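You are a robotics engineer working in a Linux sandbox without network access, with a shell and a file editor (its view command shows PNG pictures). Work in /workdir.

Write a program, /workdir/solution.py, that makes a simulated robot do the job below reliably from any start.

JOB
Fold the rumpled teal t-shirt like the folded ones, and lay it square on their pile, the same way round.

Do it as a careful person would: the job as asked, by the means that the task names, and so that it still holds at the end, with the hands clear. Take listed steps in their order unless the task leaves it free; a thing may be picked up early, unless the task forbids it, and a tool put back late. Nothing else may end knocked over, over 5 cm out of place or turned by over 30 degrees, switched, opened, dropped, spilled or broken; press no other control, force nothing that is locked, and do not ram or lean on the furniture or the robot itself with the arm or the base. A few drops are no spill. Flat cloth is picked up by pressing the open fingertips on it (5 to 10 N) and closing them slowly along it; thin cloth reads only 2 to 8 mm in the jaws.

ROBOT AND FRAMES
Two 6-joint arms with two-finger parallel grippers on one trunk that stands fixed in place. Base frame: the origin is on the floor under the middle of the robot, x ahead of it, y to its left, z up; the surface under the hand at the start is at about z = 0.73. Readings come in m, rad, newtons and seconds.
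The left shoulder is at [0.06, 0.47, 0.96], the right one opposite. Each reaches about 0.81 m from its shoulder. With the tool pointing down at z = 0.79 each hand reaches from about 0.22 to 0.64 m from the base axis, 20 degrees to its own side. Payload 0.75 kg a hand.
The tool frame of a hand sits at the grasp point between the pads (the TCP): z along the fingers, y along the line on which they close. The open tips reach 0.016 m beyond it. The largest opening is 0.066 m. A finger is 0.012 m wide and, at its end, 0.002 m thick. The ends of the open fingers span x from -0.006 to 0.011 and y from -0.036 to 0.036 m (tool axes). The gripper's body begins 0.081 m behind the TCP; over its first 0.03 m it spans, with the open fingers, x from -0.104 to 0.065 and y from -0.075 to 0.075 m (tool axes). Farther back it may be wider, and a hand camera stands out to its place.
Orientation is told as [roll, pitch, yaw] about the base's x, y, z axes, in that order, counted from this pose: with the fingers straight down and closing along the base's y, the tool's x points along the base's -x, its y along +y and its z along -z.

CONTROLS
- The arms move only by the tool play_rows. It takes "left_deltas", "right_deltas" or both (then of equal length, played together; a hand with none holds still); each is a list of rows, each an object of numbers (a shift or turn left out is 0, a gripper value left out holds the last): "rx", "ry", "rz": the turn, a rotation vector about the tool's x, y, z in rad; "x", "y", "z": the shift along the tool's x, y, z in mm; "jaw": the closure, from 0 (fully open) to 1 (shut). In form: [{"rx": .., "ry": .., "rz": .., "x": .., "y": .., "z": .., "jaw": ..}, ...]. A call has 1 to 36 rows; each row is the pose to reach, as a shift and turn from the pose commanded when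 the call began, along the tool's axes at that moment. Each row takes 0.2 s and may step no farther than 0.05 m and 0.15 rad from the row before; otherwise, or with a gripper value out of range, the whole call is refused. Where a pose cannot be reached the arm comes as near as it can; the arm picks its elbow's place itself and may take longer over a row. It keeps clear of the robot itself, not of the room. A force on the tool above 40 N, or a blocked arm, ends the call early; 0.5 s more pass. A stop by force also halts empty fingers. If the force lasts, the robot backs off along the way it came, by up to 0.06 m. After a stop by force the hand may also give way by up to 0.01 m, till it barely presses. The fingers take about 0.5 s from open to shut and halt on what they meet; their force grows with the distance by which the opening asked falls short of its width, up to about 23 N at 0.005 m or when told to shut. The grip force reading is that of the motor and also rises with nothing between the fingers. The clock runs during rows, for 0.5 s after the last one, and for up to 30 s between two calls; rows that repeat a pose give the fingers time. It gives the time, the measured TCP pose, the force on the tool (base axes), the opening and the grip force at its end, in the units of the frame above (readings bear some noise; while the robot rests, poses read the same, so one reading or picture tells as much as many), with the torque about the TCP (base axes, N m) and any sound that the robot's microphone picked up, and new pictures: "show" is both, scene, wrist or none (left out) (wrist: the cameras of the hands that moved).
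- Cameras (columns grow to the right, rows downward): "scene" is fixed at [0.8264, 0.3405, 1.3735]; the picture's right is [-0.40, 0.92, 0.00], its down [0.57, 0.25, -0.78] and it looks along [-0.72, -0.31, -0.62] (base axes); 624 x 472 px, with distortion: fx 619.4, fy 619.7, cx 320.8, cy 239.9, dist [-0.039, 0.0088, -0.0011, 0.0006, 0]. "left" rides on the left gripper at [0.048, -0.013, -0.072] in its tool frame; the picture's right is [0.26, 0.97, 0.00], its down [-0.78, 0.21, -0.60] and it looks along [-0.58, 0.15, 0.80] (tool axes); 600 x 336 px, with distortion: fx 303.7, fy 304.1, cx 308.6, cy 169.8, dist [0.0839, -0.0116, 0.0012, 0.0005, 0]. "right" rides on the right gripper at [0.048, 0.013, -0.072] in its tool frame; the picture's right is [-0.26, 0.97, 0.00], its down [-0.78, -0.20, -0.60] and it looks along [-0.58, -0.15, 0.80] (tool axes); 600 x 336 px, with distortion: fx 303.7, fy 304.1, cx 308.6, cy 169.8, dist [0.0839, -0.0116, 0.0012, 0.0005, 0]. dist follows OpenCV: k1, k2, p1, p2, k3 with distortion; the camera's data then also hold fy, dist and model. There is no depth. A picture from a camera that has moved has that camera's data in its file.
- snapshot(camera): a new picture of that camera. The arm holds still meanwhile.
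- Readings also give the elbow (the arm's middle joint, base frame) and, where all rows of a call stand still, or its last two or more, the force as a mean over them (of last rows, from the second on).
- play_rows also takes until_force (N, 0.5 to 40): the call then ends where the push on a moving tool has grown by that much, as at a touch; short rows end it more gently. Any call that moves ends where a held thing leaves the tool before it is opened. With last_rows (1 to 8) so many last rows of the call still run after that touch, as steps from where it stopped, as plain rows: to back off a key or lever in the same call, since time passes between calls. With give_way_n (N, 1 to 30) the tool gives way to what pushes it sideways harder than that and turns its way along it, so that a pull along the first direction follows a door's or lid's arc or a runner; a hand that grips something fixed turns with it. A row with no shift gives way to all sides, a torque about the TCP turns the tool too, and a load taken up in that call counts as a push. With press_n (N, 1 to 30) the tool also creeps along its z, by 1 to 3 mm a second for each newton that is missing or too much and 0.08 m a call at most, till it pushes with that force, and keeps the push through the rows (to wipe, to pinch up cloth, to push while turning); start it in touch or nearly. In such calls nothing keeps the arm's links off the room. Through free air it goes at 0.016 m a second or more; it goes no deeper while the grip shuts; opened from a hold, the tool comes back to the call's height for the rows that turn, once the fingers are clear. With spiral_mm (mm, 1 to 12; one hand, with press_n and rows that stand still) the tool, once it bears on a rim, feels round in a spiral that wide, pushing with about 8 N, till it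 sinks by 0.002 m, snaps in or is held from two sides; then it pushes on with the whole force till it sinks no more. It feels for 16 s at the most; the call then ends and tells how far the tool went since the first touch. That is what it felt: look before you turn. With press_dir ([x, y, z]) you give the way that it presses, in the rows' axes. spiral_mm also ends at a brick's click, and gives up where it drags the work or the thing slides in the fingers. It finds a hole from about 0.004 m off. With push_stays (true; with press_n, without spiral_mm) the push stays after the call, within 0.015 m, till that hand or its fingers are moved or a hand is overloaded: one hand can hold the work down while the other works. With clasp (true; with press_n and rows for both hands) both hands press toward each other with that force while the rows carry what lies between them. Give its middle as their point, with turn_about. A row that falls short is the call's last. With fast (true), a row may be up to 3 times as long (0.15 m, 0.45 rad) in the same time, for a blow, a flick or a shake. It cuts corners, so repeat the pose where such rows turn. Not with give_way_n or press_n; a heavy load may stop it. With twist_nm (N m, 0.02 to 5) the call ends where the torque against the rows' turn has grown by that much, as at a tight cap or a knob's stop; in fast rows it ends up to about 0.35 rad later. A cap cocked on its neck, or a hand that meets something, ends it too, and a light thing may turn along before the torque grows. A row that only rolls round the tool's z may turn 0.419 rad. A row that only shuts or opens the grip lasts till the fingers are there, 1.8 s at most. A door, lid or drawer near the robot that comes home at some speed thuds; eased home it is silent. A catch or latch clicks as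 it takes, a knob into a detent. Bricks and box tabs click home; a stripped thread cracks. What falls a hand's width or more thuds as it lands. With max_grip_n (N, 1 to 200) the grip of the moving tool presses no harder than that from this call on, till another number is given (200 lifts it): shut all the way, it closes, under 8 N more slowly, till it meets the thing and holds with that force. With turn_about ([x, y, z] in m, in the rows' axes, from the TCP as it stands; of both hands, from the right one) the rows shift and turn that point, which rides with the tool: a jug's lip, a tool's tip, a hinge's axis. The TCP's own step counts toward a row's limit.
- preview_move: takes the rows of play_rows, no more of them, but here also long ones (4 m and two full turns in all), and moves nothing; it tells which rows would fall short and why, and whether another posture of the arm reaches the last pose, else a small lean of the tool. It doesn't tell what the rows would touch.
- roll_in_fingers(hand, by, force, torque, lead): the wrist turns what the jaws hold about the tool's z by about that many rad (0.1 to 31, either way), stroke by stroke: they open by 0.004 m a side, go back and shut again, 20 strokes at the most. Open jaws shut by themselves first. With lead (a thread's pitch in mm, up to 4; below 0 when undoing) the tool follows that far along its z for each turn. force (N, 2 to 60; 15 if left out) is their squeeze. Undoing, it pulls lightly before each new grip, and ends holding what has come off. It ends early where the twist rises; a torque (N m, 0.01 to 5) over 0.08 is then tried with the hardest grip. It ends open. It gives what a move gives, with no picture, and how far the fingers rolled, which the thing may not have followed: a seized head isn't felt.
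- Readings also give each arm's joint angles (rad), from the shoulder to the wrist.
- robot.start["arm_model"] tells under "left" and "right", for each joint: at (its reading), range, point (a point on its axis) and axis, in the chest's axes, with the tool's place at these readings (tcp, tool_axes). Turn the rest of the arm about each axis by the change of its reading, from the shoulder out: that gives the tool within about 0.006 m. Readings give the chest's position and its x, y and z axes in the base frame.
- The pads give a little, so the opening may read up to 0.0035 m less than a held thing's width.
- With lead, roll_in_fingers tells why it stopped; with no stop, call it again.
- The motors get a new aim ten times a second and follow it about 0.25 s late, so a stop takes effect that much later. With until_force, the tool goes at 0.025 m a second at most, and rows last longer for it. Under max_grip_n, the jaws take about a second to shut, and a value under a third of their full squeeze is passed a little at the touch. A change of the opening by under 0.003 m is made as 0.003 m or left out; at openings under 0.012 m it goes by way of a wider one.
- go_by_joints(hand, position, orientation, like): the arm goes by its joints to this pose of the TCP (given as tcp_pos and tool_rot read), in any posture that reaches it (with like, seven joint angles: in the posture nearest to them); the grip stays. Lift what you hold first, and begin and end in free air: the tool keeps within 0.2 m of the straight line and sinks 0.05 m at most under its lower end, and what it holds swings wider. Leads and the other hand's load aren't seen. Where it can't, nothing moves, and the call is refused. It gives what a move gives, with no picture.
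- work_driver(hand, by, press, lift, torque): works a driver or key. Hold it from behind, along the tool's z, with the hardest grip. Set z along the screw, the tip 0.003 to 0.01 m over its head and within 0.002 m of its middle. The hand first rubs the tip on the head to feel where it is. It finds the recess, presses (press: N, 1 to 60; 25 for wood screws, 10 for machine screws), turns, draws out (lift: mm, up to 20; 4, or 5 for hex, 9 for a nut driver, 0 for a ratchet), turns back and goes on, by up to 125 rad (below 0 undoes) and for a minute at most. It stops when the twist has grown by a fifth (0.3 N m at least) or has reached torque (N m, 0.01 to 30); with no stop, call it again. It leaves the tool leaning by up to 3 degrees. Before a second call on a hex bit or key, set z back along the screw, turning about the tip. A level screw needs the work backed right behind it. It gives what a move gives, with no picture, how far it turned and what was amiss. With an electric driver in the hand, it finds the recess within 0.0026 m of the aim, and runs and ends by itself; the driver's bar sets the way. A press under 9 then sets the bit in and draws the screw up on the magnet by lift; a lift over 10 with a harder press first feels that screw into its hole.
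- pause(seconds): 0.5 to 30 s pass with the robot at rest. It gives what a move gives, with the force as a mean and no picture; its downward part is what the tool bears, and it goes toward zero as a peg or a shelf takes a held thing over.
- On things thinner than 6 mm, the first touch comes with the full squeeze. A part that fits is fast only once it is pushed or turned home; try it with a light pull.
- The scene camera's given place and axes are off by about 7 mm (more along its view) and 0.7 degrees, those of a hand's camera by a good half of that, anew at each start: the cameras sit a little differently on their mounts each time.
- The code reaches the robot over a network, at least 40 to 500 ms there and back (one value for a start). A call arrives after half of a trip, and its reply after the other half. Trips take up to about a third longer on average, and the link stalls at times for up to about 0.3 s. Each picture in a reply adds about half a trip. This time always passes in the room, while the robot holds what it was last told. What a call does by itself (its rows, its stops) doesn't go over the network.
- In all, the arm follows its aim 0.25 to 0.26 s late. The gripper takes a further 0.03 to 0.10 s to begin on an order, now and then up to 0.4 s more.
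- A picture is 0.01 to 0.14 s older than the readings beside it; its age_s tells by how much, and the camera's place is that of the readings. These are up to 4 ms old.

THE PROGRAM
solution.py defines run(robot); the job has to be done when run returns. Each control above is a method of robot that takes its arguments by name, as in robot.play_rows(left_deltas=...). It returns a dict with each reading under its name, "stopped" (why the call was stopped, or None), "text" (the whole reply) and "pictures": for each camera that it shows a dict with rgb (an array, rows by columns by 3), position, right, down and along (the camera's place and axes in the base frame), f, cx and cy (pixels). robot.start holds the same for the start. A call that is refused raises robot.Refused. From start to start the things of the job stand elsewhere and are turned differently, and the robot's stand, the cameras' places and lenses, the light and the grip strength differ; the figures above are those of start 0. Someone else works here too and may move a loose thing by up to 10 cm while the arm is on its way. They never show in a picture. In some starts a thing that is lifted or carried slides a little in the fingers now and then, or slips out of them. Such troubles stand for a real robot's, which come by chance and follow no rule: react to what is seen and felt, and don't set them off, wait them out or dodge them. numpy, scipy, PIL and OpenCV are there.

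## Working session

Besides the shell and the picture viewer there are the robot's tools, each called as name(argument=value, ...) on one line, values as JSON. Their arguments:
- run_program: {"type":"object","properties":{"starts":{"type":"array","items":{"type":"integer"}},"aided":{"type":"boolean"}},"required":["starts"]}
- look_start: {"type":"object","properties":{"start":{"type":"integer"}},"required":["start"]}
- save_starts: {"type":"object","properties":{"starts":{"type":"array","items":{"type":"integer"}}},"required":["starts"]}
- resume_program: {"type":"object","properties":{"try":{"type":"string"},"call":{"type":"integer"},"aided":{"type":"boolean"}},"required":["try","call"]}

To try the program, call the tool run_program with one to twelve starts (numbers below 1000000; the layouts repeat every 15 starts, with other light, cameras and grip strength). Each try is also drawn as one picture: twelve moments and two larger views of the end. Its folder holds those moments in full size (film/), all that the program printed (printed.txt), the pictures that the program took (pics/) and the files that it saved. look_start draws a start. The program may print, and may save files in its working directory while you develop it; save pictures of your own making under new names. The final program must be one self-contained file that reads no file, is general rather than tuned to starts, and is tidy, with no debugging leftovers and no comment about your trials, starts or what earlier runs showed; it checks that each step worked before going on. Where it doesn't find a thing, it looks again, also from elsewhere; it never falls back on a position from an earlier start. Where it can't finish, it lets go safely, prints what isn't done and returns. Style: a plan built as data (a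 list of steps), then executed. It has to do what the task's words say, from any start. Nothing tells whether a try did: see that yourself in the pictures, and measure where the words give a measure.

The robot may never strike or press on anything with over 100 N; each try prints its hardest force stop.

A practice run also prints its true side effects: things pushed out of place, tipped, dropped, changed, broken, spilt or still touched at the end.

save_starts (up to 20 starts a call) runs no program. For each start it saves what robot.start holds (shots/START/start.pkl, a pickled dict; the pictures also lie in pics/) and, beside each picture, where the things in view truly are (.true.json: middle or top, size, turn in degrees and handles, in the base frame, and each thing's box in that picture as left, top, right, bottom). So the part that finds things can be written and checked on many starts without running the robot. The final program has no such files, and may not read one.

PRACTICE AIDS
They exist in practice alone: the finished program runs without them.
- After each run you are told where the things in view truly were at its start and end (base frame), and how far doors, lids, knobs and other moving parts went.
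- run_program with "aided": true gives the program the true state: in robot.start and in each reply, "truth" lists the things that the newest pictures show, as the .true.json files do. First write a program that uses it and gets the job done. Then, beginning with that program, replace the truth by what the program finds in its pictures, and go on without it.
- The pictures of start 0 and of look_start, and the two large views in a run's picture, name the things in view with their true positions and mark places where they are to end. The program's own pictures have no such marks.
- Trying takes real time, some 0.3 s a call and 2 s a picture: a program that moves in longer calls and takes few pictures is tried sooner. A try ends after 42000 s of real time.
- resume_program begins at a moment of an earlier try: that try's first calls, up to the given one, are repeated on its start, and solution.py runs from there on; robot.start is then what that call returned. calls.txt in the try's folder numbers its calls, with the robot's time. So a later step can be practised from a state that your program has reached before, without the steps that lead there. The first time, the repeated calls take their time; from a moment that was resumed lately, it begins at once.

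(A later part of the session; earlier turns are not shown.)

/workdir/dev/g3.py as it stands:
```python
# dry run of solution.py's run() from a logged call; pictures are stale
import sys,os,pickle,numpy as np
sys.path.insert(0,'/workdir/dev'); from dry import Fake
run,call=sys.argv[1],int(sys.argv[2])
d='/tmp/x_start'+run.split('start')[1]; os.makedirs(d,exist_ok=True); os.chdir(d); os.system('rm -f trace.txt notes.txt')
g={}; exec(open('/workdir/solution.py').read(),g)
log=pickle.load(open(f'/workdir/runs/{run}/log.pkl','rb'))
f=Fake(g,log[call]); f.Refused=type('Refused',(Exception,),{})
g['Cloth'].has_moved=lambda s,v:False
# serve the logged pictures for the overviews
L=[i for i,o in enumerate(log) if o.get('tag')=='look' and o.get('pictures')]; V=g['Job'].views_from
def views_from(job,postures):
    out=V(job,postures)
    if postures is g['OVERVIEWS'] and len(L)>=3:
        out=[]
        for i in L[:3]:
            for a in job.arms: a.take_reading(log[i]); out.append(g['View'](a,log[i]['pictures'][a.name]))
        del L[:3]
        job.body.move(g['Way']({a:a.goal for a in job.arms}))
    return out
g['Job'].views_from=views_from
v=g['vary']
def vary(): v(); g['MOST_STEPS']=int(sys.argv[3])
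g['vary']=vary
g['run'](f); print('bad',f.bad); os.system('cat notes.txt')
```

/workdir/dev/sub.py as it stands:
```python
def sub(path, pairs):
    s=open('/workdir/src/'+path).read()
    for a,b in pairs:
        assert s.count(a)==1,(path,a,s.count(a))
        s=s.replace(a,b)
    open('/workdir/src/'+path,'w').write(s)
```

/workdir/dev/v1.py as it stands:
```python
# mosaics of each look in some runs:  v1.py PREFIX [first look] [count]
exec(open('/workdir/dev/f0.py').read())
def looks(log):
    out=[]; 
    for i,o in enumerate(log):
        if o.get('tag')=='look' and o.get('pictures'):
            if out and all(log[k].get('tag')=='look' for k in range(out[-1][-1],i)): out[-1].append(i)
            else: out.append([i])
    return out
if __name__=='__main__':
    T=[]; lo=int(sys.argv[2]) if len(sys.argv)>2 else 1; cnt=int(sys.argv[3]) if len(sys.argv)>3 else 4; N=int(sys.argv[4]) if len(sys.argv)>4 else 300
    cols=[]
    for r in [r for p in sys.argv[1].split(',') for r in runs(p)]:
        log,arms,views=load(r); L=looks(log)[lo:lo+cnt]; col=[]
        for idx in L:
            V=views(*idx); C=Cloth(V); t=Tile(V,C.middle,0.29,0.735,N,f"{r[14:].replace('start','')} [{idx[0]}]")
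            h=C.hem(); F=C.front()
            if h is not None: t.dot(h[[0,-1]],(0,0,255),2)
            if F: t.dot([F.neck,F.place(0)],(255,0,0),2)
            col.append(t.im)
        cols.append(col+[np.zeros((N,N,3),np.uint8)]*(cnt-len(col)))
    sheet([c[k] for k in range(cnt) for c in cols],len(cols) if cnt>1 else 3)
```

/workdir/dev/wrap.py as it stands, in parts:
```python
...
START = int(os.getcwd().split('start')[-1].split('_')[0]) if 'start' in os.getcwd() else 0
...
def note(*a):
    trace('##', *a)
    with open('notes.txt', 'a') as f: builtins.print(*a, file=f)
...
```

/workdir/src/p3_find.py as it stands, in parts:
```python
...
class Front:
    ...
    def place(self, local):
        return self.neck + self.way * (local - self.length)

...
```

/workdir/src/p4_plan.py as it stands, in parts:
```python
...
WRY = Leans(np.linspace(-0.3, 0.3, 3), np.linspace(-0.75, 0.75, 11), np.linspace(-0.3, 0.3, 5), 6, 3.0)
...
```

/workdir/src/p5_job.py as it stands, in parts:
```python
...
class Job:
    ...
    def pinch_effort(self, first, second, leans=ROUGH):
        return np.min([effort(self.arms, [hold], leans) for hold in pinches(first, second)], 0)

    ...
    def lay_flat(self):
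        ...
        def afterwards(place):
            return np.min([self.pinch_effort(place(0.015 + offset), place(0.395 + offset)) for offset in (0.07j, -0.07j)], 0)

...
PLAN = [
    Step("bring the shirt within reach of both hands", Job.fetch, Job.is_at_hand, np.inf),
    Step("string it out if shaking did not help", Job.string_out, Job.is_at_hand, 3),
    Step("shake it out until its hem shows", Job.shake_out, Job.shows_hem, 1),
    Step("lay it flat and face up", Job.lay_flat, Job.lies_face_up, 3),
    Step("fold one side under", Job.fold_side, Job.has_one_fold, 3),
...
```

View /workdir/viz/a.png

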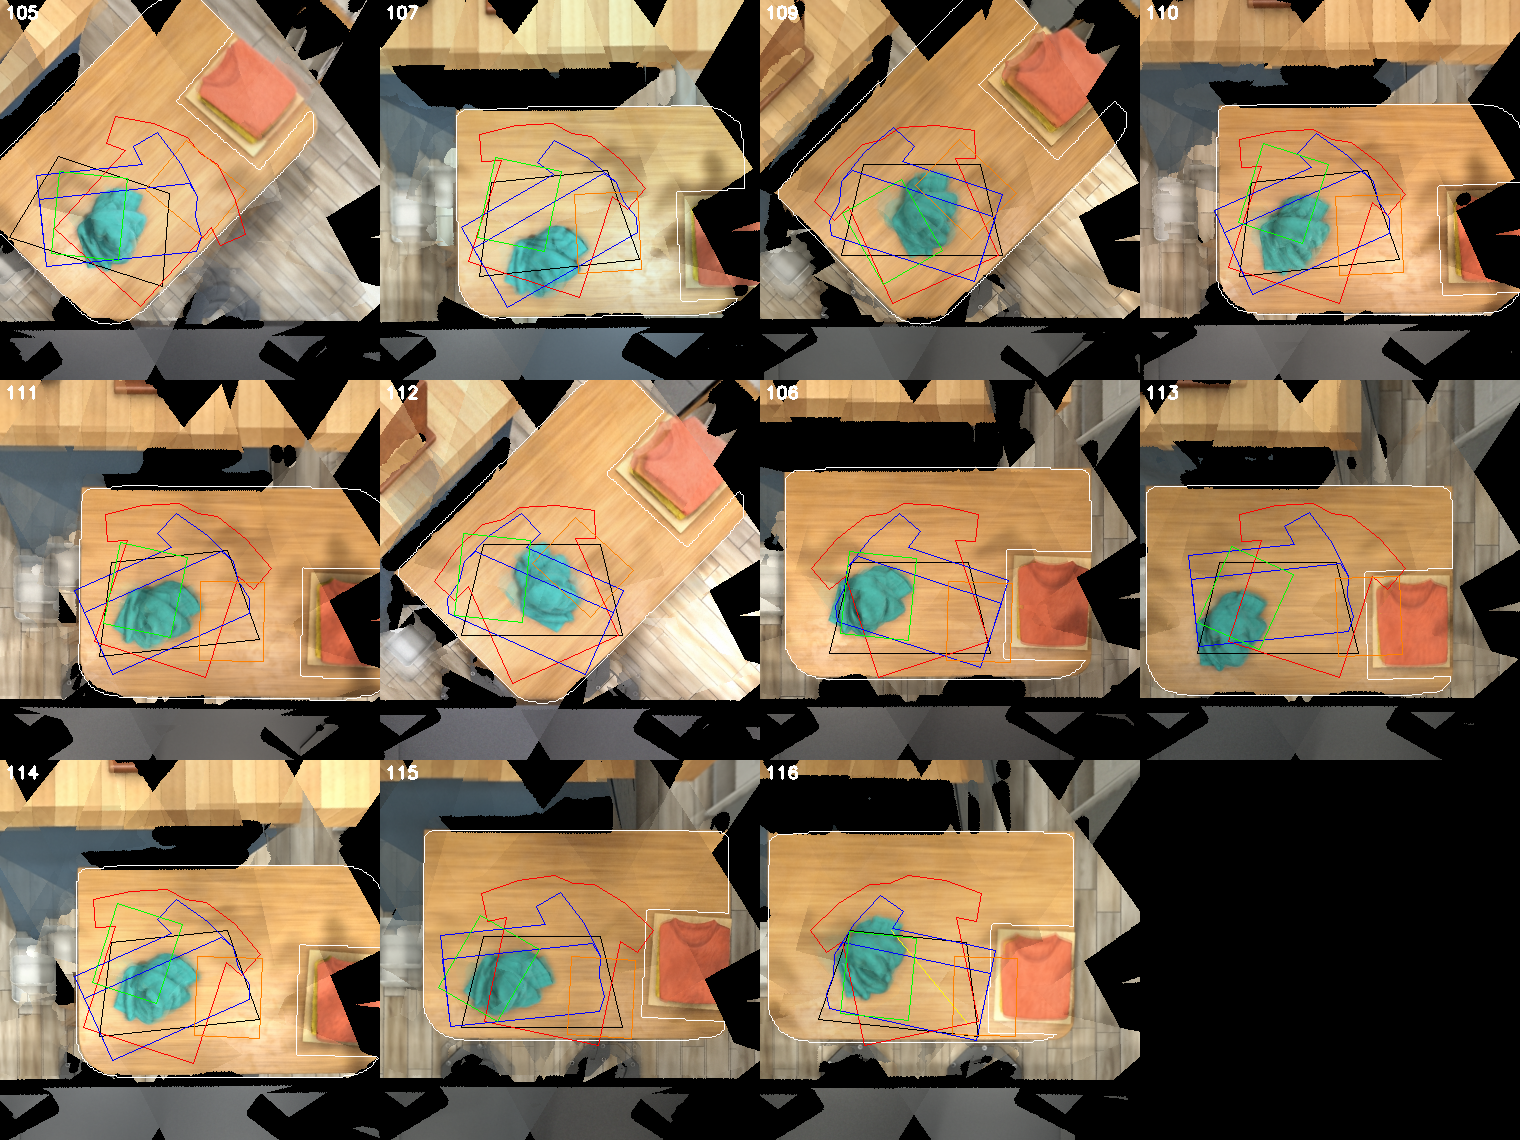

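```bash
cd /workdir; cat > /tmp/e.py <<'E'
exec(open('/workdir/dev/sub.py').read())
sub('p5_job.py',[('np.min([self.pinch_effort(place(0.015 + offset), place(0.395 + offset)) for offset in (0.07j, -0.07j)], 0)','np.min([self.pinch_effort(place(0.015 + offset), place(0.385 + offset), WRY) for offset in (0.085j, -0.085j)], 0)')])
E
python /tmp/e.py; cat > dev/y.py <<'E'
def vary():
    global MOST_STEPS, FLATTEN, FLING
    MOST_STEPS = 14
    tail = [(0.04, 0.05), (0.0, 0.02)]
    V = {'old': ([(0.42, 0.46), (0.29, 0.35)] + tail, None), 'fast': (FLATTEN.way, FLING), 'mild': ([(0.24, 0.48), (0.39, 0.47), (0.39, 0.47), (0.34, 0.35)] + tail, (2, 2, 1, 9, 2))}
    Q = {105: ['fast', 'old'], 107: ['mild', 'old'], 111: ['old'], 113: ['old'], 115: ['fast', 'mild', 'old'], 116: ['mild', 'old']}[START]
    k = [s.name for s in PLAN].index('lay_flat'); inner = PLAN[k].act
    def act(job):
        global FLATTEN, FLING
        v = Q.pop(0) if len(Q) > 1 else Q[0]; note('    variant', v)
        FLATTEN, FLING = FLATTEN._replace(way=V[v][0]), V[v][1]; inner(job)
    PLAN[k] = PLAN[k]._replace(act=act)
E
bash dev/mk.sh x7.py y.py; (python dev/g1.py 115 116 105 > /tmp/g1a.txt 2>&1) & python dev/g3.py 018_start107 0 4; python dev/g3.py 018_start113 0 8;  wait; cat /tmp/g1a.txt
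```

```text
  [4] 0min A 0.028
shake_out
    cost 0.5 [0.32-0.02j 0.31-0.05j] [114.  96.]
    grip [0.003, 0.003]
    span 0.44
    held [0.003, 0.003]
  [16] 0min A 0.084 hem
lay_flat
    variant mild
    cost 4.6 [0.52-0.02j 0.26-0.07j] [118. 102.]
    grip [0.003, 0.003]
    held [0.003, 0.003]
  [36] 0min A 0.010
fetch
    cost 3.5 [0.73+0.52j 0.36+0.08j] [-130. -130.]
    grip [0.003]
    held [0.003]
  [48] 0min A 0.135 hem L 0.431 half 0.158 0.159 unev 0.070 0.041 emb -0.002
fold_side
    cost 32.2 [0.41+0.08j 0.32-0.05j] [-16.  78.]
    grip [0.003, 0.003]
    held [0.003, 0.003]
Not done: fold_side; tuck_side; halve; draw_pile; stack; return_pile
{'centre': [0.329, -0.015, 0.762], 'corners': [[0.238, 0.052, 0.734], [0.357, -0.139, 0.738], [0.42, -0.075, 0.732], [0.276, 0.095, 0.733]], 'top_z': 0.841, 'neck': [0.408, -0.051, 0.735]} b[0.375, -0.505]-90 o[0.37, -0.51]-89
shake_out lay_flat fetch fold_side Not done: fo
bad 0
  [4] 0min A 0.027
shake_out
    cost 2.8 [0.35+0.19j 0.29+0.06j] [137.  90.]
    grip [0.003, 0.003]
    span 0.44
    held [0.003, 0.003]
  [16] 0min A 0.086 hem
lay_flat
    variant old
    cost 2.9 [0.5 +0.07j 0.24+0.04j] [97. 84.]
    grip [0.003, 0.003]
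    held [0.003, 0.003]
  [26] 0min A 0.132 hem L 0.424 half 0.160 0.157 unev 0.035 0.031 emb 0.002
fold_side
    cost 16.7 [0.38-0.1j  0.34+0.08j] [165.  96.]
    grip [0.003, 0.003]
    held [0.003, 0.003]
  [46] 0min A 0.035 part
fetch
    cost 3.1 [0.69-0.55j 0.36-0.08j] [125. 125.]
    grip [0.003]
    held [0.003]
  [58] 0min A 0.133 hem L 0.433 half 0.162 0.154 unev 0.039 0.027 emb 0.007
fold_side
    cost 18.5 [0.38-0.11j 0.34+0.11j] [164.  90.]
    grip [0.003, 0.003]
    held [0.003, 0.003]
  [78] 1min A 0.036 part
fetch
    cost 2.7 [0.67-0.47j 0.36-0.08j] [128. 128.]
    grip [0.003]
    held [0.003]
  [90] 1min A 0.131 hem L 0.430 half 0.159 0.156 unev 0.034 0.030 emb 0.002
fold_side
    cost 15.7 [0.39-0.1j  0.32+0.08j] [165. 102.]
    grip [0.003, 0.003]
    held [0.003, 0.003]
  [100] 1min A 0.084
shake_out
    cost 0.3 [0.48+0.05j 0.31+0.09j] [65. 84.]
    grip [0.003, 0.003]
    held [0.003, 0.003]
Not done: shake_out; lay_flat; fold_side; tuck_side; halve; draw_pile; stack; return_pile
{'centre': [0.351, 0.192, 0.762], 'corners': [[0.24, 0.217, 0.734], [0.426, 0.089, 0.739], [0.458, 0.173, 0.732], [0.258, 0.271, 0.733]], 'top_z': 0.841, 'neck': [0.437, 0.19, 0.735]} b[0.375, -0.305]-90 o[0.37, -0.31]-89
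   BAD row left 2 [ 0.211 -0.054  0.742] [-1.1   1.23  0.68 -0.53  1.54 -1.05] 0.588
   BAD row left 3 [ 0.211 -0.054  0.742] [-1.1   1.23  0.68 -0.53  1.54 -1.05] 0.588
   BAD row left 4 [ 0.211 -0.054  0.742] [-1.1   1.23  0.68 -0.53  1.54 -1.05] 0.588
   BAD row left 13 [0.391 0.128 0.98 ] [-0.84  0.87  0.53  0.11  2.2  -0.44] 0.598
   BAD row left 14 [0.404 0.139 0.988] [-0.85  0.86  0.52  0.25  2.19 -0.38] 0.598
   BAD row left 1 [ 0.213 -0.053  0.75 ] [-1.1   1.23  0.65 -0.53  1.58 -1.04] 0.591
   BAD row left 2 [ 0.213 -0.053  0.742] [-1.1   1.25  0.63 -0.53  1.57 -1.04] 0.591
   BAD row left 3 [ 0.213 -0.053  0.742] [-1.1   1.25  0.63 -0.53  1.57 -1.04] 0.591
   BAD row left 4 [ 0.213 -0.053  0.742] [-1.1   1.25  0.63 -0.53  1.57 -1.04] 0.591
   BAD row left 1 [ 0.217 -0.054  0.75 ] [-1.09  1.23  0.64 -0.53  1.58 -1.05] 0.591
   BAD row left 2 [ 0.217 -0.054  0.742] [-1.09  1.25  0.63 -0.53  1.57 -1.05] 0.592
   BAD row left 3 [ 0.217 -0.054  0.742] [-1.09  1.25  0.63 -0.53  1.57 -1.05] 0.592
   BAD row left 4 [ 0.217 -0.054  0.742] [-1.09  1.25  0.63 -0.53  1.57 -1.05] 0.592
shake_out lay_flat fold_side fetch fold_side fetch fold_side shake_out Not done: sh
bad 13
105 eff 2.2  3.7 (2s)  5.0 (5s)  6.1 (10s)  0.5 (0s)  4.3 (3s)  station (-0.05+0.28j) 1.5  1.2 (0s)  bad 0 t 156
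115 eff 0.0  0.4 (2s)  10.5 (5s)  16.6 (10s)   BAD row left 2 [0.685 0.141 0.739] [-0.55  1.22  0.76  0.52  0.5  -0.73] 0.582
   BAD row left 3 [0.685 0.141 0.739] [-0.55  1.22  0.76  0.52  0.5  -0.73] 0.582
   BAD row left 4 [0.685 0.141 0.739] [-0.55  1.22  0.76  0.52  0.5  -0.73] 0.582
  0.2 (0s)  3.8 (3s)  station (-0.1+0.24j) 1.9  0.7 (0s)  bad 3 t 150
116 eff 91.1  4.4 (0s)  0.3 (2s)  9.6 (5s)  37.5 (10s)   BAD row left 2 [0.685 0.14  0.739] [-0.55  1.23  0.75  0.52  0.5  -0.73] 0.583
   BAD row left 3 [0.685 0.14  0.739] [-0.55  1.23  0.75  0.52  0.5  -0.73] 0.583
   BAD row left 4 [0.685 0.14  0.739] [-0.55  1.23  0.75  0.52  0.5  -0.73] 0.583
  0.0 (0s)  29.2 (3s)  station (-0.05+0.14j) 1.9  0.7 (0s)  bad 3 t 174
```

run_program(starts=[105,107,111,113,115,116], aided=true)

```text
start 105: the program ran to its end; ended at 577 s after 175 calls; force stops 10, the hardest at 141 N; side effects: none; picture: runs/020_start105/film.png
truly, at the start (base frame, m): small teal t-shirt middle [0.417, 0.136, 0.762], its own corners (two of the hem, then the upper outer ends) [[0.346, 0.1, 0.731], [0.409, 0.137, 0.731], [0.502, 0.066, 0.731], [0.335, 0.184, 0.731]], the middle of its top edge [0.503, 0.15, 0.735], 20% lying open
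truly, at the end (base frame, m): small teal t-shirt middle [0.407, 0.213, 0.744], its own corners (two of the hem, then the upper outer ends) [[0.441, 0.282, 0.733], [0.566, 0.379, 0.732], [0.35, 0.269, 0.731], [0.327, -0.006, 0.741]], the middle of its top edge [0.331, 0.175, 0.731], 48% lying open
truly, parts that move: coffee mill drawer slides from 0 (shut) to 70 (open) mm: -0 at the start, -0 to -0 on the way, -0 at the end
shake_out lay_flat fold_side tuck_side halve string_out shake_out setback: the shake_out setback: the string_out shake_out fetch shake_out setback: the shake_out setback: the string_out Not done: sh

start 107: the program ran to its end; ended at 489 s after 128 calls; force stops 0; side effects: none; picture: runs/020_start107/film.png
truly, at the start (base frame, m): small teal t-shirt middle [0.329, -0.015, 0.762], its own corners (two of the hem, then the upper outer ends) [[0.251, -0.007, 0.731], [0.323, -0.011, 0.731], [0.362, -0.121, 0.731], [0.288, 0.07, 0.731]], the middle of its top edge [0.408, -0.051, 0.735], 21% lying open; folded orange t-shirt middle [0.37, -0.51, 0.769], turned -89.0 degrees; folded yellow t-shirt middle [0.38, -0.505, 0.748], turned -91.0 degrees; linen board middle [0.375, -0.505, 0.734], turned -90.0 degrees
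truly, at the end (base frame, m): small teal t-shirt middle [0.436, -0.212, 0.739], its own corners (two of the hem, then the upper outer ends) [[0.476, -0.179, 0.732], [0.208, -0.145, 0.733], [0.34, -0.02, 0.749], [0.621, -0.393, 0.738]], the middle of its top edge [0.432, -0.236, 0.761], 45% lying open
shake_out lay_flat fold_side tuck_side halve string_out shake_out string_out shake_out string_out TIME

start 111: the program ran to its end; ended at 483 s after 145 calls; force stops 0; side effects: none; picture: runs/020_start111/film.png
truly, at the start (base frame, m): small teal t-shirt middle [0.402, 0.015, 0.762], its own corners (two of the hem, then the upper outer ends) [[0.325, 0.035, 0.731], [0.396, 0.02, 0.731], [0.419, -0.094, 0.731], [0.373, 0.105, 0.731]], the middle of its top edge [0.475, -0.032, 0.735], 21% lying open; folded orange t-shirt middle [0.381, -0.511, 0.769], turned -91.0 degrees; folded yellow t-shirt middle [0.391, -0.509, 0.748], turned -94.0 degrees; linen board middle [0.386, -0.507, 0.734], turned -92.0 degrees
truly, at the end (base frame, m): small teal t-shirt middle [0.469, -0.245, 0.744], its own corners (two of the hem, then the upper outer ends) [[0.349, -0.148, 0.748], [0.35, -0.101, 0.733], [0.352, -0.174, 0.758], [0.573, -0.289, 0.731]], the middle of its top edge [0.57, -0.304, 0.759], 37% lying open
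truly, parts that move: coffee mill drawer slides from 0 (shut) to 70 (open) mm: -0 at the start, -0 to -0 on the way, -0 at the end
shake_out lay_flat fold_side tuck_side halve string_out shake_out string_out shake_out setback: a p shake_out lay_flat string_out TIME

start 113: the program ran to its end; ended at 576 s after 157 calls; force stops 0; side effects: none; picture: runs/020_start113/film.png
truly, at the start (base frame, m): small teal t-shirt middle [0.351, 0.192, 0.762], its own corners (two of the hem, then the upper outer ends) [[0.275, 0.168, 0.731], [0.343, 0.194, 0.731], [0.422, 0.108, 0.731], [0.279, 0.253, 0.731]], the middle of its top edge [0.437, 0.19, 0.735], 21% lying open; folded orange t-shirt middle [0.37, -0.31, 0.769], turned -89.0 degrees; folded yellow t-shirt middle [0.38, -0.305, 0.748], turned -91.0 degrees; linen board middle [0.375, -0.305, 0.734], turned -90.0 degrees
truly, at the end (base frame, m): small teal t-shirt middle [0.327, -0.009, 0.739], its own corners (two of the hem, then the upper outer ends) [[0.333, 0.235, 0.75], [0.467, 0.043, 0.74], [0.281, -0.208, 0.744], [0.468, 0.063, 0.731]], the middle of its top edge [0.328, -0.153, 0.732], 42% lying open; folded orange t-shirt middle [0.355, -0.306, 0.769], turned -81.0 degrees
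truly, parts that move: coffee mill drawer slides from 0 (shut) to 70 (open) mm: -0 at the start, -0 to -0 on the way, -0 at the end
shake_out lay_flat fold_side tuck_side halve string_out shake_out string_out shake_out string_out shake_out TIME

start 115: the program ran to its end; ended at 511 s after 132 calls; force stops 0; side effects: none; picture: runs/020_start115/film.png
truly, at the start (base frame, m): small teal t-shirt middle [0.431, 0.09, 0.762], its own corners (two of the hem, then the upper outer ends) [[0.356, 0.118, 0.731], [0.426, 0.096, 0.731], [0.436, -0.02, 0.731], [0.412, 0.183, 0.731]], the middle of its top edge [0.498, 0.036, 0.735], 21% lying open; folded orange t-shirt middle [0.479, -0.411, 0.769], turned -93.0 degrees; folded yellow t-shirt middle [0.489, -0.411, 0.748], turned -95.0 degrees; linen board middle [0.484, -0.407, 0.734], turned -94.0 degrees
truly, at the end (base frame, m): small teal t-shirt middle [0.432, 0.039, 0.736], its own corners (two of the hem, then the upper outer ends) [[0.511, 0.251, 0.736], [0.303, 0.246, 0.731], [0.437, -0.078, 0.731], [0.641, -0.026, 0.739]], the middle of its top edge [0.426, -0.16, 0.732], 75% lying open
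shake_out lay_flat fold_side setback: a p fold_side setback: a p fold_side setback: a p fold_side setback: a p fold_side setback: a p fold_side setback: a p lay_flat fold_side tuck_side fold_side tuck_side fold_side Not done: fo

start 116: the program ran to its end; ended at 550 s after 144 calls; force stops 0; side effects: none; picture: runs/020_start116/film.png
truly, at the start (base frame, m): small teal t-shirt middle [0.495, 0.141, 0.762], its own corners (two of the hem, then the upper outer ends) [[0.424, 0.105, 0.731], [0.488, 0.141, 0.731], [0.58, 0.07, 0.731], [0.414, 0.19, 0.731]], the middle of its top edge [0.581, 0.153, 0.735], 21% lying open; folded orange t-shirt middle [0.442, -0.314, 0.769], turned -91.0 degrees; folded yellow t-shirt middle [0.452, -0.313, 0.748], turned -94.0 degrees; linen board middle [0.448, -0.31, 0.734], turned -93.0 degrees
truly, at the end (base frame, m): small teal t-shirt middle [0.362, 0.085, 0.739], its own corners (two of the hem, then the upper outer ends) [[0.346, 0.36, 0.738], [0.523, 0.105, 0.732], [0.293, -0.134, 0.74], [0.512, 0.101, 0.752]], the middle of its top edge [0.346, -0.058, 0.752], 46% lying open
fetch shake_out lay_flat fold_side setback: a p fold_side setback: a p fold_side setback: a p fold_side setback: a p fold_side setback: a p fold_side string_out shake_out string_out shake_out TIME
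```

```bash
cd /workdir; for s in 105 107 111 113 115 116; do echo == $s; grep -v '^{' runs/020_start$s/notes.txt | cut -c1-150 | tr '\n' '|' | sed 's/|    / ; /g; s/|  \[/\n[/g; s/|/ > /g' | head -20; echo; done
```

```text
== 105
  [3] 0min A 0.028 > shake_out ; cost 3.9 [0.41+0.13j 0.32+0.2j ] [146.  72.] ; grip [0.0043, 0.004] ; span 0.404 ; held [0.0034, 0.0036]
[24] 18min A 0.087 hem > lay_flat ; variant fast ; cost 5.3 [0.54+0.15j 0.29+0.17j] [71. 60.] ; grip [0.0025, 0.002] ; held [0.0023, 0.0018]
[33] 24min A 0.138 hem L 0.439 half 0.157 0.156 unev 0.061 0.061 emb 0.000 > fold_side ; cost 5.8 [0.4 -0.j   0.34+0.11j] [149.  96.] ; grip [0.0065, 0.0032] ; held [0.0018, 0.0034]
[42] 33min A 0.110 L 0.437 half 0.166 0.086 unev 0.073 0.006 emb 0.008 > tuck_side ; cost 0.4 [0.5 +0.12j 0.52+0.12j] [97. 97.] ; grip [0.0032, 0.0058] ; held [0.0032, 0.005]
[51] 39min A 0.078 L 0.438 half 0.091 0.093 unev 0.003 0.005 emb 0.010 > halve ; cost 5.9 [0.44+0.1j  0.32+0.22j] [ 6. 84.] ; grip [0.0047, 0.0076] ; held [0.0041, 0.0063]
[61] 47min A 0.045 pkg 0.232x0.214 out 0.009 > string_out ; cost 0.4 [0.46+0.09j 0.29+0.01j] [ 90. 144.] ; grip [0.005] ; held [0.0043]
[70] 53min A 0.034 ; cost 0.4 [0.38+0.27j 0.56+0.43j] [ 90. 144.] ; grip [0.0049] ; held [0.0041]
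[81] 60min A 0.051 > shake_out ; cost 3.4 [0.39+0.24j 0.34+0.17j] [48. 78.] ; grip [0.0391, 0.0403] >   setback: the hands cannot get at the shirt ; held [0.0391, 0.0403]
[87] 61min A 0.051 > shake_out ; cost 3.4 [0.39+0.24j 0.34+0.17j] [48. 78.] ; grip [0.0391, 0.04] >   setback: the hands cannot get at the shirt ; held [0.0391, 0.04]
[93] 63min A 0.052 > string_out ; cost 0.4 [0.51+0.38j 0.56+0.43j] [ 90. 144.] ; grip [0.0047] ; held [0.0045]
[103] 69min A 0.043 ; cost 0.4 [0.31+0.08j 0.29+0.01j] [ 90. 144.] ; grip [0.005] ; held [0.0047]
[112] 74min A 0.052 > shake_out ; cost 2.2 [0.36+0.19j 0.34+0.17j] [69. 78.] ; grip [0.0036, 0.0034] ; span 0.5 ; held [0.0034, 0.0007]
[134] 84min A 0.058 part > fetch ; cost 2.1 [0.38+0.42j 0.29+0.06j] [-104. -104.] ; grip [0.002] ; held [0.002]
[145] 87min A 0.072 > shake_out ; cost 2.3 [0.39+0.25j 0.34+0.17j] [62. 78.] ; grip [0.0391, 0.0398] >   setback: the hands cannot get at the shirt ; held [0.0391, 0.0398]
[151] 88min A 0.072 > shake_out ; cost 2.0 [0.39+0.25j 0.32+0.19j] [62. 78.] ; grip [0.04, 0.0398] >   setback: the hands cannot get at the shirt ; held [0.04, 0.0398]
[157] 89min A 0.072 > string_out ; cost 0.4 [0.29+0.06j 0.29+0.01j] [ 90. 144.] ; grip [0.0034] ; held [0.0032]
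[166] 94min A 0.057 ; cost 0.4 [0.57+0.32j 0.56+0.43j] [ 90. 144.] ; grip [0.0038] ; held [0.0038] > Not done: shake_out; lay_flat; fold_side; tuck_side; halve; draw_pile; stack; return_pile > 
== 107
  [3] 0min A 0.028 > shake_out ; cost 0.5 [0.32-0.02j 0.31-0.05j] [114.  96.] ; grip [0.0044, 0.0042] ; span 0.44 ; held [0.0036, 0.004]
[14] 15min A 0.083 hem > lay_flat ; variant mild ; cost 2.6 [0.51+0.01j 0.26-0.07j] [ 81. 102.] ; grip [0.0024, 0.002] ; held [0.0022, 0.0016]
[23] 23min A 0.130 hem L 0.416 half 0.162 0.159 unev 0.010 0.064 emb 0.006 > fold_side ; cost 4.6 [0.42+0.06j 0.32-0.05j] [16. 78.] ; grip [0.004, 0.0048] ; held [0.0036, 0.004]
[32] 34min A 0.107 L 0.439 half 0.086 0.155 unev 0.003 0.085 emb 0.006 > tuck_side ; cost 0.3 [0.47-0.1j 0.49-0.1j] [77. 77.] ; grip [0.0038, 0.004] ; held [0.0036, 0.004]
[41] 40min A 0.076 L 0.439 half 0.111 0.073 unev 0.003 0.006 emb 0.019 > halve ; cost 2.5 [0.41-0.08j 0.29+0.08j] [167.  90.] ; grip [0.0018, 0.0064] ; held [0.0018, 0.0042]
[52] 52min A 0.047 pkg 0.258x0.212 out 0.018 > string_out ; cost 1.4 [0.44+0.2j 0.64+0.2j] [ 90. 120.] ; grip [0.0052] ; held [0.0048]
[61] 59min A 0.066 ; cost 0.7 [0.26-0.03j 0.63-0.37j] [90. 48.] ; grip [0.0028] ; held [0.0028]
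[70] 66min A 0.069 > shake_out ; cost 0.3 [0.53-0.16j 0.29-0.02j] [114.  90.] ; grip [0.0036, 0.0042] ; span 0.5 ; held [0.0036, 0.004]
[81] 73min A 0.099 > string_out ; cost 0.3 [0.3 -0.28j 0.63-0.37j] [90. 48.] ; grip [0.0044] ; held [0.004]
[90] 78min A 0.041 ; cost 0.3 [0.35-0.04j 0.63-0.37j] [90. 48.] ; grip [0.004] ; held [0.004]
[99] 85min A 0.060 > shake_out ; cost 0.5 [0.46-0.23j 0.31-0.08j] [139.  96.] ; grip [0.004, 0.0036] ; span 0.5 ; held [0.0036, 0.0032]
[110] 93min A 0.094 > string_out ; cost 1.4 [0.28+0.17j 0.64+0.2j ] [ 90. 120.] ; grip [0.0032] ; held [0.0028]
[119] 98min A 0.061 ; cost 0.3 [0.33-0.14j 0.63-0.37j] [90. 48.] ; grip [0.0036] ; held [0.0032]
[128] 103min A 0.064 > TIME > 
== 111
  [3] 0min A 0.027 > shake_out ; cost 0.3 [0.4 +0.j   0.31-0.05j] [105.  96.] ; grip [0.0061, 0.0043] ; span 0.44 ; held [0.0048, 0.0043]
[14] 14min A 0.091 hem > lay_flat ; variant old ; cost 3.0 [0.53-0.01j 0.26+0.03j] [97. 84.] ; grip [0.0022, 0.0022] ; held [0.0019, 0.0019]
[23] 21min A 0.139 hem L 0.416 half 0.162 0.160 unev 0.071 0.076 emb -0.002 > fold_side ; cost 12.3 [0.43-0.08j 0.32-0.07j] [174. 114.] ; grip [0.0032, 0.0061] ; held [0.0031, 0.0037]
[32] 31min A 0.110 L 0.438 half 0.162 0.084 unev 0.078 0.001 emb 0.001 > tuck_side ; cost 0.3 [0.47-0.01j 0.48-0.j  ] [116. 116.] ; grip [0.0041, 0.0037] ; held [0.0037, 0.0036]
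[41] 38min A 0.080 L 0.434 half 0.093 0.100 unev 0.003 0.004 emb 0.001 > halve ; cost 8.8 [0.42-0.04j 0.4 +0.06j] [27. 72.] ; grip [0.0061, 0.0078] ; held [0.0051, 0.0048]
[50] 44min A 0.045 pkg 0.223x0.221 out 0.007 > string_out ; cost 2.7 [0.59+0.09j 0.61+0.19j] [ 90. 126.] ; grip [0.0078] ; held [0.007]
[59] 50min A 0.039 pkg 0.272x0.178 out 0.016 ; cost 0.3 [0.45-0.03j 0.61-0.39j] [90. 42.] ; grip [0.0041] ; held [0.0037]
[68] 55min A 0.045 > shake_out ; cost 0.7 [0.5 -0.25j 0.31-0.05j] [128.  96.] ; grip [0.0043, 0.0066] ; span 0.391 ; held [0.0041, 0.0053]
[79] 65min A 0.082 > string_out ; cost 0.3 [0.33-0.27j 0.61-0.39j] [90. 42.] ; grip [0.0044] ; held [0.0041]
[88] 72min A 0.041 ; cost 0.3 [0.43-0.15j 0.61-0.39j] [90. 42.] ; grip [0.0082] ; held [0.0066]
[97] 78min A 0.041 > shake_out ; cost 15.6 [0.46-0.31j 0.31-0.07j] [148.  96.] ; grip [0.0389, 0.0403] >   setback: a pinch came up empty ; held [0.0389, 0.0403]
[106] 81min A 0.043 > shake_out ; cost 9.6 [0.45-0.31j 0.31-0.05j] [145.  96.] ; grip [0.0054, 0.0043] ; span 0.5 ; held [0.0049, 0.0037]
[118] 89min A 0.072 hem > lay_flat ; variant old ; cost 3.8 [0.43+0.1j  0.24-0.04j] [119.  96.] ; grip [0.0019, 0.0024] ; held [0.0017, 0.0024]
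[127] 94min A 0.131 > string_out ; cost 0.7 [0.26-0.18j 0.61-0.39j] [90. 42.] ; grip [0.0036] ; held [0.0034]
[136] 99min A 0.063 ; cost 0.3 [0.41-0.03j 0.61-0.39j] [90. 42.] ; grip [0.0037] ; held [0.0029]
[145] 105min A 0.050 > TIME > 
== 113
  [3] 0min A 0.027 > shake_out ; cost 2.7 [0.35+0.19j 0.29+0.06j] [137.  90.] ; grip [0.0043, 0.0032] ; span 0.44 ; held [0.004, 0.0032]
[14] 15min A 0.087 hem > lay_flat ; variant old ; cost 10.9 [0.49+0.08j 0.24+0.04j] [116.  84.] ; grip [0.0025, 0.0018] ; held [0.0022, 0.0018]
[23] 23min A 0.135 hem L 0.431 half 0.159 0.160 unev 0.031 0.061 emb -0.003 > fold_side ; cost 6.8 [0.41-0.05j 0.32+0.06j] [174. 102.] ; grip [0.0032, 0.004] ; held [0.0029, 0.0032]
[32] 31min A 0.107 L 0.440 half 0.163 0.078 unev 0.083 0.001 emb 0.007 > tuck_side ; cost 0.4 [0.47+0.11j 0.48+0.11j] [104. 104.] ; grip [0.0047, 0.0068] ; held [0.0043, 0.0032]
[41] 38min A 0.076 L 0.438 half 0.079 0.101 unev 0.005 0.006 emb -0.007 > halve ; cost 1.4 [0.42+0.08j 0.37+0.19j] [14. 60.] ; grip [0.0058, 0.0058] ; held [0.0054, 0.005]
[50] 45min A 0.043 pkg 0.225x0.223 out 0.011 > string_out ; cost 0.4 [0.45+0.02j 0.61+0.38j] [ 90. 138.] ; grip [0.0036] ; held [0.0032]
[59] 51min A 0.044 ; cost 0.4 [0.29+0.12j 0.61+0.38j] [ 90. 138.] ; grip [0.0036] ; held [0.0032]
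[78] 58min A 0.061 > shake_out ; cost 0.5 [0.48+0.23j 0.29+0.06j] [54. 90.] ; grip [0.0025, 0.0036] ; span 0.5 ; held [0.0025, 0.0032]
[89] 67min A 0.104 > string_out ; cost 0.5 [0.28+0.3j  0.61+0.38j] [ 90. 138.] ; grip [0.0065] ; held [0.0029]
[98] 74min A 0.042 ; cost 0.4 [0.29+0.03j 0.61+0.38j] [ 90. 138.] ; grip [0.004] ; held [0.004]
[107] 80min A 0.061 > shake_out ; cost 0.5 [0.46+0.25j 0.31+0.09j] [47. 84.] ; grip [0.0032, 0.0065] ; span 0.5 ; held [0.0029, 0.0061]
[118] 87min A 0.056 > string_out ; cost 0.4 [0.34+0.34j 0.61+0.38j] [ 90. 138.] ; grip [0.0029] ; held [0.0029]
[127] 92min A 0.045 ; cost 0.4 [0.36+0.01j 0.61+0.38j] [ 90. 138.] ; grip [0.004] ; held [0.0036]
[146] 99min A 0.044 > shake_out ; cost 0.6 [0.46+0.25j 0.31+0.06j] [42. 84.] ; grip [0.004, 0.004] ; span 0.5 ; held [0.0036, 0.0036]
[157] 107min A 0.060 > TIME > 
== 115
  [3] 0min A 0.028 > shake_out ; cost 0.4 [0.42+0.09j 0.31-0.j  ] [100.  90.] ; grip [0.0037, 0.0043] ; span 0.44 ; held [0.0031, 0.0041]
[14] 14min A 0.091 hem > lay_flat ; variant fast ; cost 10.5 [0.54+0.01j 0.31+0.01j] [80. 96.] ; grip [0.0023, 0.0019] ; held [0.0023, 0.0018]
[23] 21min A 0.138 hem L 0.436 half 0.158 0.159 unev 0.030 0.074 emb 0.004 > fold_side ; cost 8.6 [0.47+0.13j 0.34-0.04j] [ 9. 84.] ; grip [0.0038, 0.0] >   setback: a pinch came up empty ; held [0.0038, 0.0]
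[32] 26min A 0.136 hem L 0.439 half 0.156 0.153 unev 0.034 0.084 emb 0.008 > fold_side ; cost 11.2 [0.48+0.14j 0.34-0.04j] [ 6. 84.] ; grip [0.0043, 0.0] >   setback: a pinch came up empty ; held [0.0043, 0.0]
[41] 31min A 0.134 hem L 0.439 half 0.152 0.153 unev 0.032 0.084 emb 0.010 > fold_side ; cost 14.4 [0.47+0.14j 0.34-0.04j] [ 6. 84.] ; grip [0.0044, 0.0] >   setback: a pinch came up empty ; held [0.0044, 0.0]
[50] 36min A 0.133 hem L 0.440 half 0.151 0.154 unev 0.029 0.084 emb 0.008 > fold_side ; cost 14.2 [0.46+0.15j 0.34-0.02j] [ 7. 78.] ; grip [0.005, 0.0] >   setback: a pinch came up empty ; held [0.005, 0.0]
[60] 41min A 0.130 hem L 0.440 half 0.148 0.155 unev 0.017 0.088 emb 0.004 > fold_side ; cost 14.2 [0.46+0.16j 0.34-0.02j] [ 9. 78.] ; grip [0.0066, 0.0] >   setback: a pinch came up empty ; held [0.0066, 0.0]
[69] 47min A 0.131 hem L 0.440 half 0.149 0.155 unev 0.022 0.088 emb 0.004 > fold_side ; cost 17.7 [0.46+0.17j 0.34-0.02j] [ 7. 78.] ; grip [0.0065, 0.0] >   setback: a pinch came up empty ; held [0.0065, 0.0]
[78] 52min A 0.131 hem L 0.441 half 0.149 0.155 unev 0.020 0.089 emb 0.005 > lay_flat ; variant mild ; cost 19.5 [0.28+0.07j 0.29-0.02j] [96. 90.] ; grip [0.0018, 0.0025] ; held [0.0017, 0.0022]
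[87] 58min A 0.139 hem L 0.439 half 0.162 0.162 unev 0.028 0.025 emb 0.004 > fold_side ; cost 14.6 [0.49-0.11j 0.34+0.06j] [179.  90.] ; grip [0.0019, 0.003] ; held [0.0017, 0.0028]
[98] 67min A 0.108 L 0.433 half 0.149 0.107 unev 0.086 0.005 emb -0.009 > tuck_side ; cost 0.1 [0.5 +0.05j 0.52+0.05j] [87. 87.] ; grip [0.0025, 0.0034] ; held [0.0023, 0.0032]
[107] 72min A 0.080 L 0.442 half 0.067 0.122 unev 0.024 0.009 emb -0.011 > fold_side ; cost 2.9 [0.37+0.06j 0.34+0.08j] [86. 96.] ; grip [0.0037, 0.0038] ; held [0.0035, 0.0036]
[116] 77min A 0.113 L 0.439 half 0.167 0.104 unev 0.067 0.007 emb -0.010 > tuck_side ; cost 0.2 [0.49+0.09j 0.5 +0.09j] [96. 96.] ; grip [0.0026, 0.0034] ; held [0.0025, 0.0034]
[125] 82min A 0.083 L 0.442 half 0.077 0.117 unev 0.018 0.006 emb -0.013 > fold_side ; cost 3.6 [0.36+0.07j 0.34+0.04j] [96. 96.] ; grip [0.0065, 0.0042] ; held [0.0044, 0.004] > Not done: fold_side; tuck_side; halve; draw_pile; stack; return_pile > 
== 116
  [3] 0min A 0.028 > fetch ; cost 4.3 [0.57+0.08j 0.31-0.13j] [-141. -141.] ; grip [0.0024] ; held [0.0024]
[12] 9min A 0.047 > shake_out ; cost 0.3 [0.37+0.02j 0.31+0.06j] [68. 84.] ; grip [0.0046, 0.0048] ; span 0.44 ; held [0.0041, 0.0043]
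[23] 22min A 0.099 hem > lay_flat ; variant mild ; cost 14.6 [0.56+0.j   0.29-0.02j] [80. 90.] ; grip [0.0031, 0.0024] ; held [0.0029, 0.0019]
[32] 28min A 0.135 hem L 0.432 half 0.158 0.159 unev 0.033 0.073 emb -0.002 > fold_side ; cost 17.8 [0.47-0.1j  0.34+0.09j] [-177.   90.] ; grip [0.0, 0.0029] >   setback: a pinch came up empty ; held [0.0, 0.0029]
[41] 34min A 0.132 hem L 0.438 half 0.151 0.151 unev 0.052 0.068 emb -0.002 > fold_side ; cost 18.1 [0.47-0.11j 0.34+0.08j] [-177.   96.] ; grip [0.0, 0.0041] >   setback: a pinch came up empty ; held [0.0, 0.0041]
[50] 40min A 0.131 hem L 0.436 half 0.149 0.148 unev 0.062 0.063 emb -0.004 > fold_side ; cost 14.6 [0.47-0.12j 0.34+0.06j] [-177.   96.] ; grip [0.0, 0.0041] >   setback: a pinch came up empty ; held [0.0, 0.0041]
[59] 46min A 0.130 hem L 0.437 half 0.152 0.148 unev 0.072 0.044 emb -0.000 > fold_side ; cost 14.1 [0.46-0.13j 0.34+0.08j] [-179.   96.] ; grip [0.0, 0.0046] >   setback: a pinch came up empty ; held [0.0, 0.0046]
[68] 52min A 0.130 hem L 0.438 half 0.150 0.147 unev 0.073 0.042 emb -0.004 > fold_side ; cost 15.7 [0.47-0.13j 0.34+0.08j] [-178.   96.] ; grip [0.0, 0.0041] >   setback: a pinch came up empty ; held [0.0, 0.0041]
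[77] 57min A 0.132 hem L 0.440 half 0.150 0.148 unev 0.073 0.039 emb -0.004 > fold_side ; cost 15.7 [0.48-0.14j 0.34+0.06j] [-179.   96.] ; grip [0.0024, 0.0043] ; held [0.0024, 0.0041]
[86] 64min A 0.113 L 0.436 half 0.147 0.113 unev 0.083 0.002 emb -0.013 > string_out ; cost 0.4 [0.51+0.26j 0.66+0.36j] [ 90. 132.] ; grip [0.0041] ; held [0.0038]
[95] 71min A 0.046 ; cost 0.5 [0.36+0.03j 0.66+0.36j] [ 90. 132.] ; grip [0.0036] ; held [0.0036]
[104] 77min A 0.055 > shake_out ; cost 0.9 [0.53+0.22j 0.32+0.06j] [44. 84.] ; grip [0.0026, 0.0062] ; span 0.5 ; held [0.0024, 0.0055]
[115] 85min A 0.056 > string_out ; cost 0.4 [0.37+0.21j 0.66+0.36j] [ 90. 132.] ; grip [0.0036] ; held [0.0031]
[124] 90min A 0.059 ; cost 0.5 [0.42+0.01j 0.66+0.36j] [ 90. 132.] ; grip [0.0041] ; held [0.0036]
[133] 95min A 0.061 > shake_out ; cost 1.2 [0.47+0.23j 0.32+0.06j] [34. 84.] ; grip [0.0031, 0.0043] ; span 0.5 ; held [0.0029, 0.0041]
[144] 102min A 0.065 > TIME > 
```

```bash
cd /workdir; grep -n 'stopped' runs/020_start105/trace.txt | cut -c1-420; python dev/v1.py 020 2 4 260
```

```text
13:[9] shake_out n=2 t=29.8 real=744 l:[0.702 0.31  1.071] e=[ -6.753 -23.842  -2.86 ] F=[6.0, -3.8, 3.0] w=0.0034 r:[ 0.564 -0.115  1.068] e=[ -4.296  15.391 -13.376] F=[-7.0, -7.1, -2.1] w=0.0036 stopped:stopped in row 2 (left hand): the force on the tool changed by as much as was asked; the commanded pose now lies on the row's line, as far along as the tool got stopped in row 2 (left hand):the force on the tool ch
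110:[75] string_out n=18 t=271.6 real=3530 l:[0.567 0.435 0.768] e=[-40.691 -63.651  70.755] F=[-6.0, -0.6, -1.1] w=0.0041 stopped:stopped in row 17 (left hand): the force on the tool passed its limit at 59 N (the readings are from after the stop); the commanded pose is now the measured one stops so far:1, the hardest at 59 N stopped in row 17 (left hand):the force on the tool passed its limit at 59 N (the readings a
111:[76] string_out n=3 t=272.7 real=3563 l:[0.567 0.435 0.768] e=[-46.36  -71.436  53.294] F=[15.1, -0.7, -4.2] w=0.0041 stopped:stopped in row 3 (left hand): the force on the tool passed its limit at 47 N (the readings are from after the stop); the commanded pose is now the measured one stops so far:2, the hardest at 59 N stopped in row 3 (left hand):the force on the tool passed its limit at 47 N (the readings are 
113:[77] string_out n=6 t=274.8 real=3602 l:[0.53  0.376 0.961] e=[ -5.164  -2.57  -62.43 ] F=[5.8, -0.1, 3.0] w=0.0302 stopped:stopped in row 6 (left hand): the force on the tool passed its limit at 40 N (the readings are from after the stop); the commanded pose is now the measured one stops so far:3, the hardest at 59 N stopped in row 6 (left hand):the force on the tool passed its limit at 40 N (the readings are fr
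122:[83] shake_out n=4 t=291.6 real=3658 l:[0.512 0.377 0.782] e=[ 1.734 -4.16  33.921] F=[1.8, -1.1, 0.2] w=0.0391 r:[0.271 0.1   0.783] e=[ 5.585 -4.622 10.229] F=[2.1, 4.3, -7.0] w=0.0403 stopped:stopped in row 4 (left hand): the force on the tool passed its limit at 40 N (the readings are from after the stop); the commanded pose is now the measured one stops so far:4, the hardest at 59 N stopped in row 4 (left ha
150:[98] string_out n=18 t=339.4 real=4037 l:[0.567 0.435 0.768] e=[-48.07  -64.906  70.681] F=[17.3, -0.1, -4.8] w=0.0045 stopped:stopped in row 17 (left hand): the force on the tool passed its limit at 141 N (the readings are from after the stop); the commanded pose is now the measured one stops so far:5, the hardest at 141 N stopped in row 17 (left hand):the force on the tool passed its limit at 141 N (the reading
151:[99] string_out n=3 t=340.4 real=4065 l:[0.567 0.435 0.768] e=[-50.16  -67.236  55.894] F=[13.0, -0.7, -2.1] w=0.0045 stopped:stopped in row 3 (left hand): the force on the tool passed its limit at 47 N (the readings are from after the stop); the commanded pose is now the measured one stops so far:6, the hardest at 141 N stopped in row 3 (left hand):the force on the tool passed its limit at 47 N (the readings are
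181:[119] shake_out n=11 t=406.2 real=4837 l:[0.388 0.423 0.77 ] e=[282.102 -64.973 228.91 ] F=[3.3, 0.4, 0.4] w=0.0034 r:[ 0.286 -0.073  0.771] e=[282.81  -65.233 230.435] F=[0.8, 0.4, 0.3] w=0.0007 stopped:stopped in row 3 (right hand): the held thing left the tool; the commanded pose is now the measured one stops so far:6, the hardest at 141 N stopped in row 3 (right hand):the held thing left the tool; the command
218:[147] shake_out n=4 t=489.5 real=5264 l:[0.485 0.437 0.782] e=[ 6.366 -3.513 46.579] F=[0.8, -0.4, 2.5] w=0.0391 r:[0.291 0.063 0.781] e=[ 1.356 -2.39  24.144] F=[-0.1, -1.6, -6.3] w=0.0398 stopped:stopped in row 4 (left hand): the force on the tool passed its limit at 40 N (the readings are from after the stop); the commanded pose is now the measured one stops so far:7, the hardest at 141 N stopped in row 4 (lef
230:[153] shake_out n=4 t=507.6 real=5322 l:[0.485 0.436 0.782] e=[14.506 -1.423 37.873] F=[-6.3, -1.6, 2.1] w=0.04 r:[0.289 0.062 0.781] e=[ 5.084  8.647 32.543] F=[2.6, 8.6, 0.7] w=0.0398 stopped:stopped in row 4 (left hand): the force on the tool passed its limit at 40 N (the readings are from after the stop); the commanded pose is now the measured one stops so far:8, the hardest at 141 N stopped in row 4 (left ha
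259:[171] string_out n=18 t=569.4 real=5885 l:[0.566 0.436 0.768] e=[-42.161 -69.783  64.213] F=[-1.3, -1.1, -2.0] w=0.0038 stopped:stopped in row 17 (left hand): the force on the tool passed its limit at 69 N (the readings are from after the stop); the commanded pose is now the measured one stops so far:9, the hardest at 141 N stopped in row 17 (left hand):the force on the tool passed its limit at 69 N (the readings
260:[172] string_out n=3 t=570.5 real=5905 l:[0.566 0.436 0.768] e=[-43.708 -72.911  48.647] F=[13.3, 1.2, -2.7] w=0.0038 stopped:stopped in row 3 (left hand): the force on the tool passed its limit at 52 N (the readings are from after the stop); the commanded pose is now the measured one stops so far:10, the hardest at 141 N stopped in row 3 (left hand):the force on the tool passed its limit at 52 N (the readings ar
262:[173] string_out n=6 t=572.6 real=5927 l:[0.531 0.376 0.957] e=[-12.411  -9.712 -77.539] F=[7.7, 0.5, 1.7] w=0.0297 stopped:stopped in row 6 (left hand): the arm was blocked; the commanded pose is now the measured one stops so far:11, the hardest at 141 N stopped in row 6 (left hand):the arm was blocked; the commanded pose is now the measured one
```

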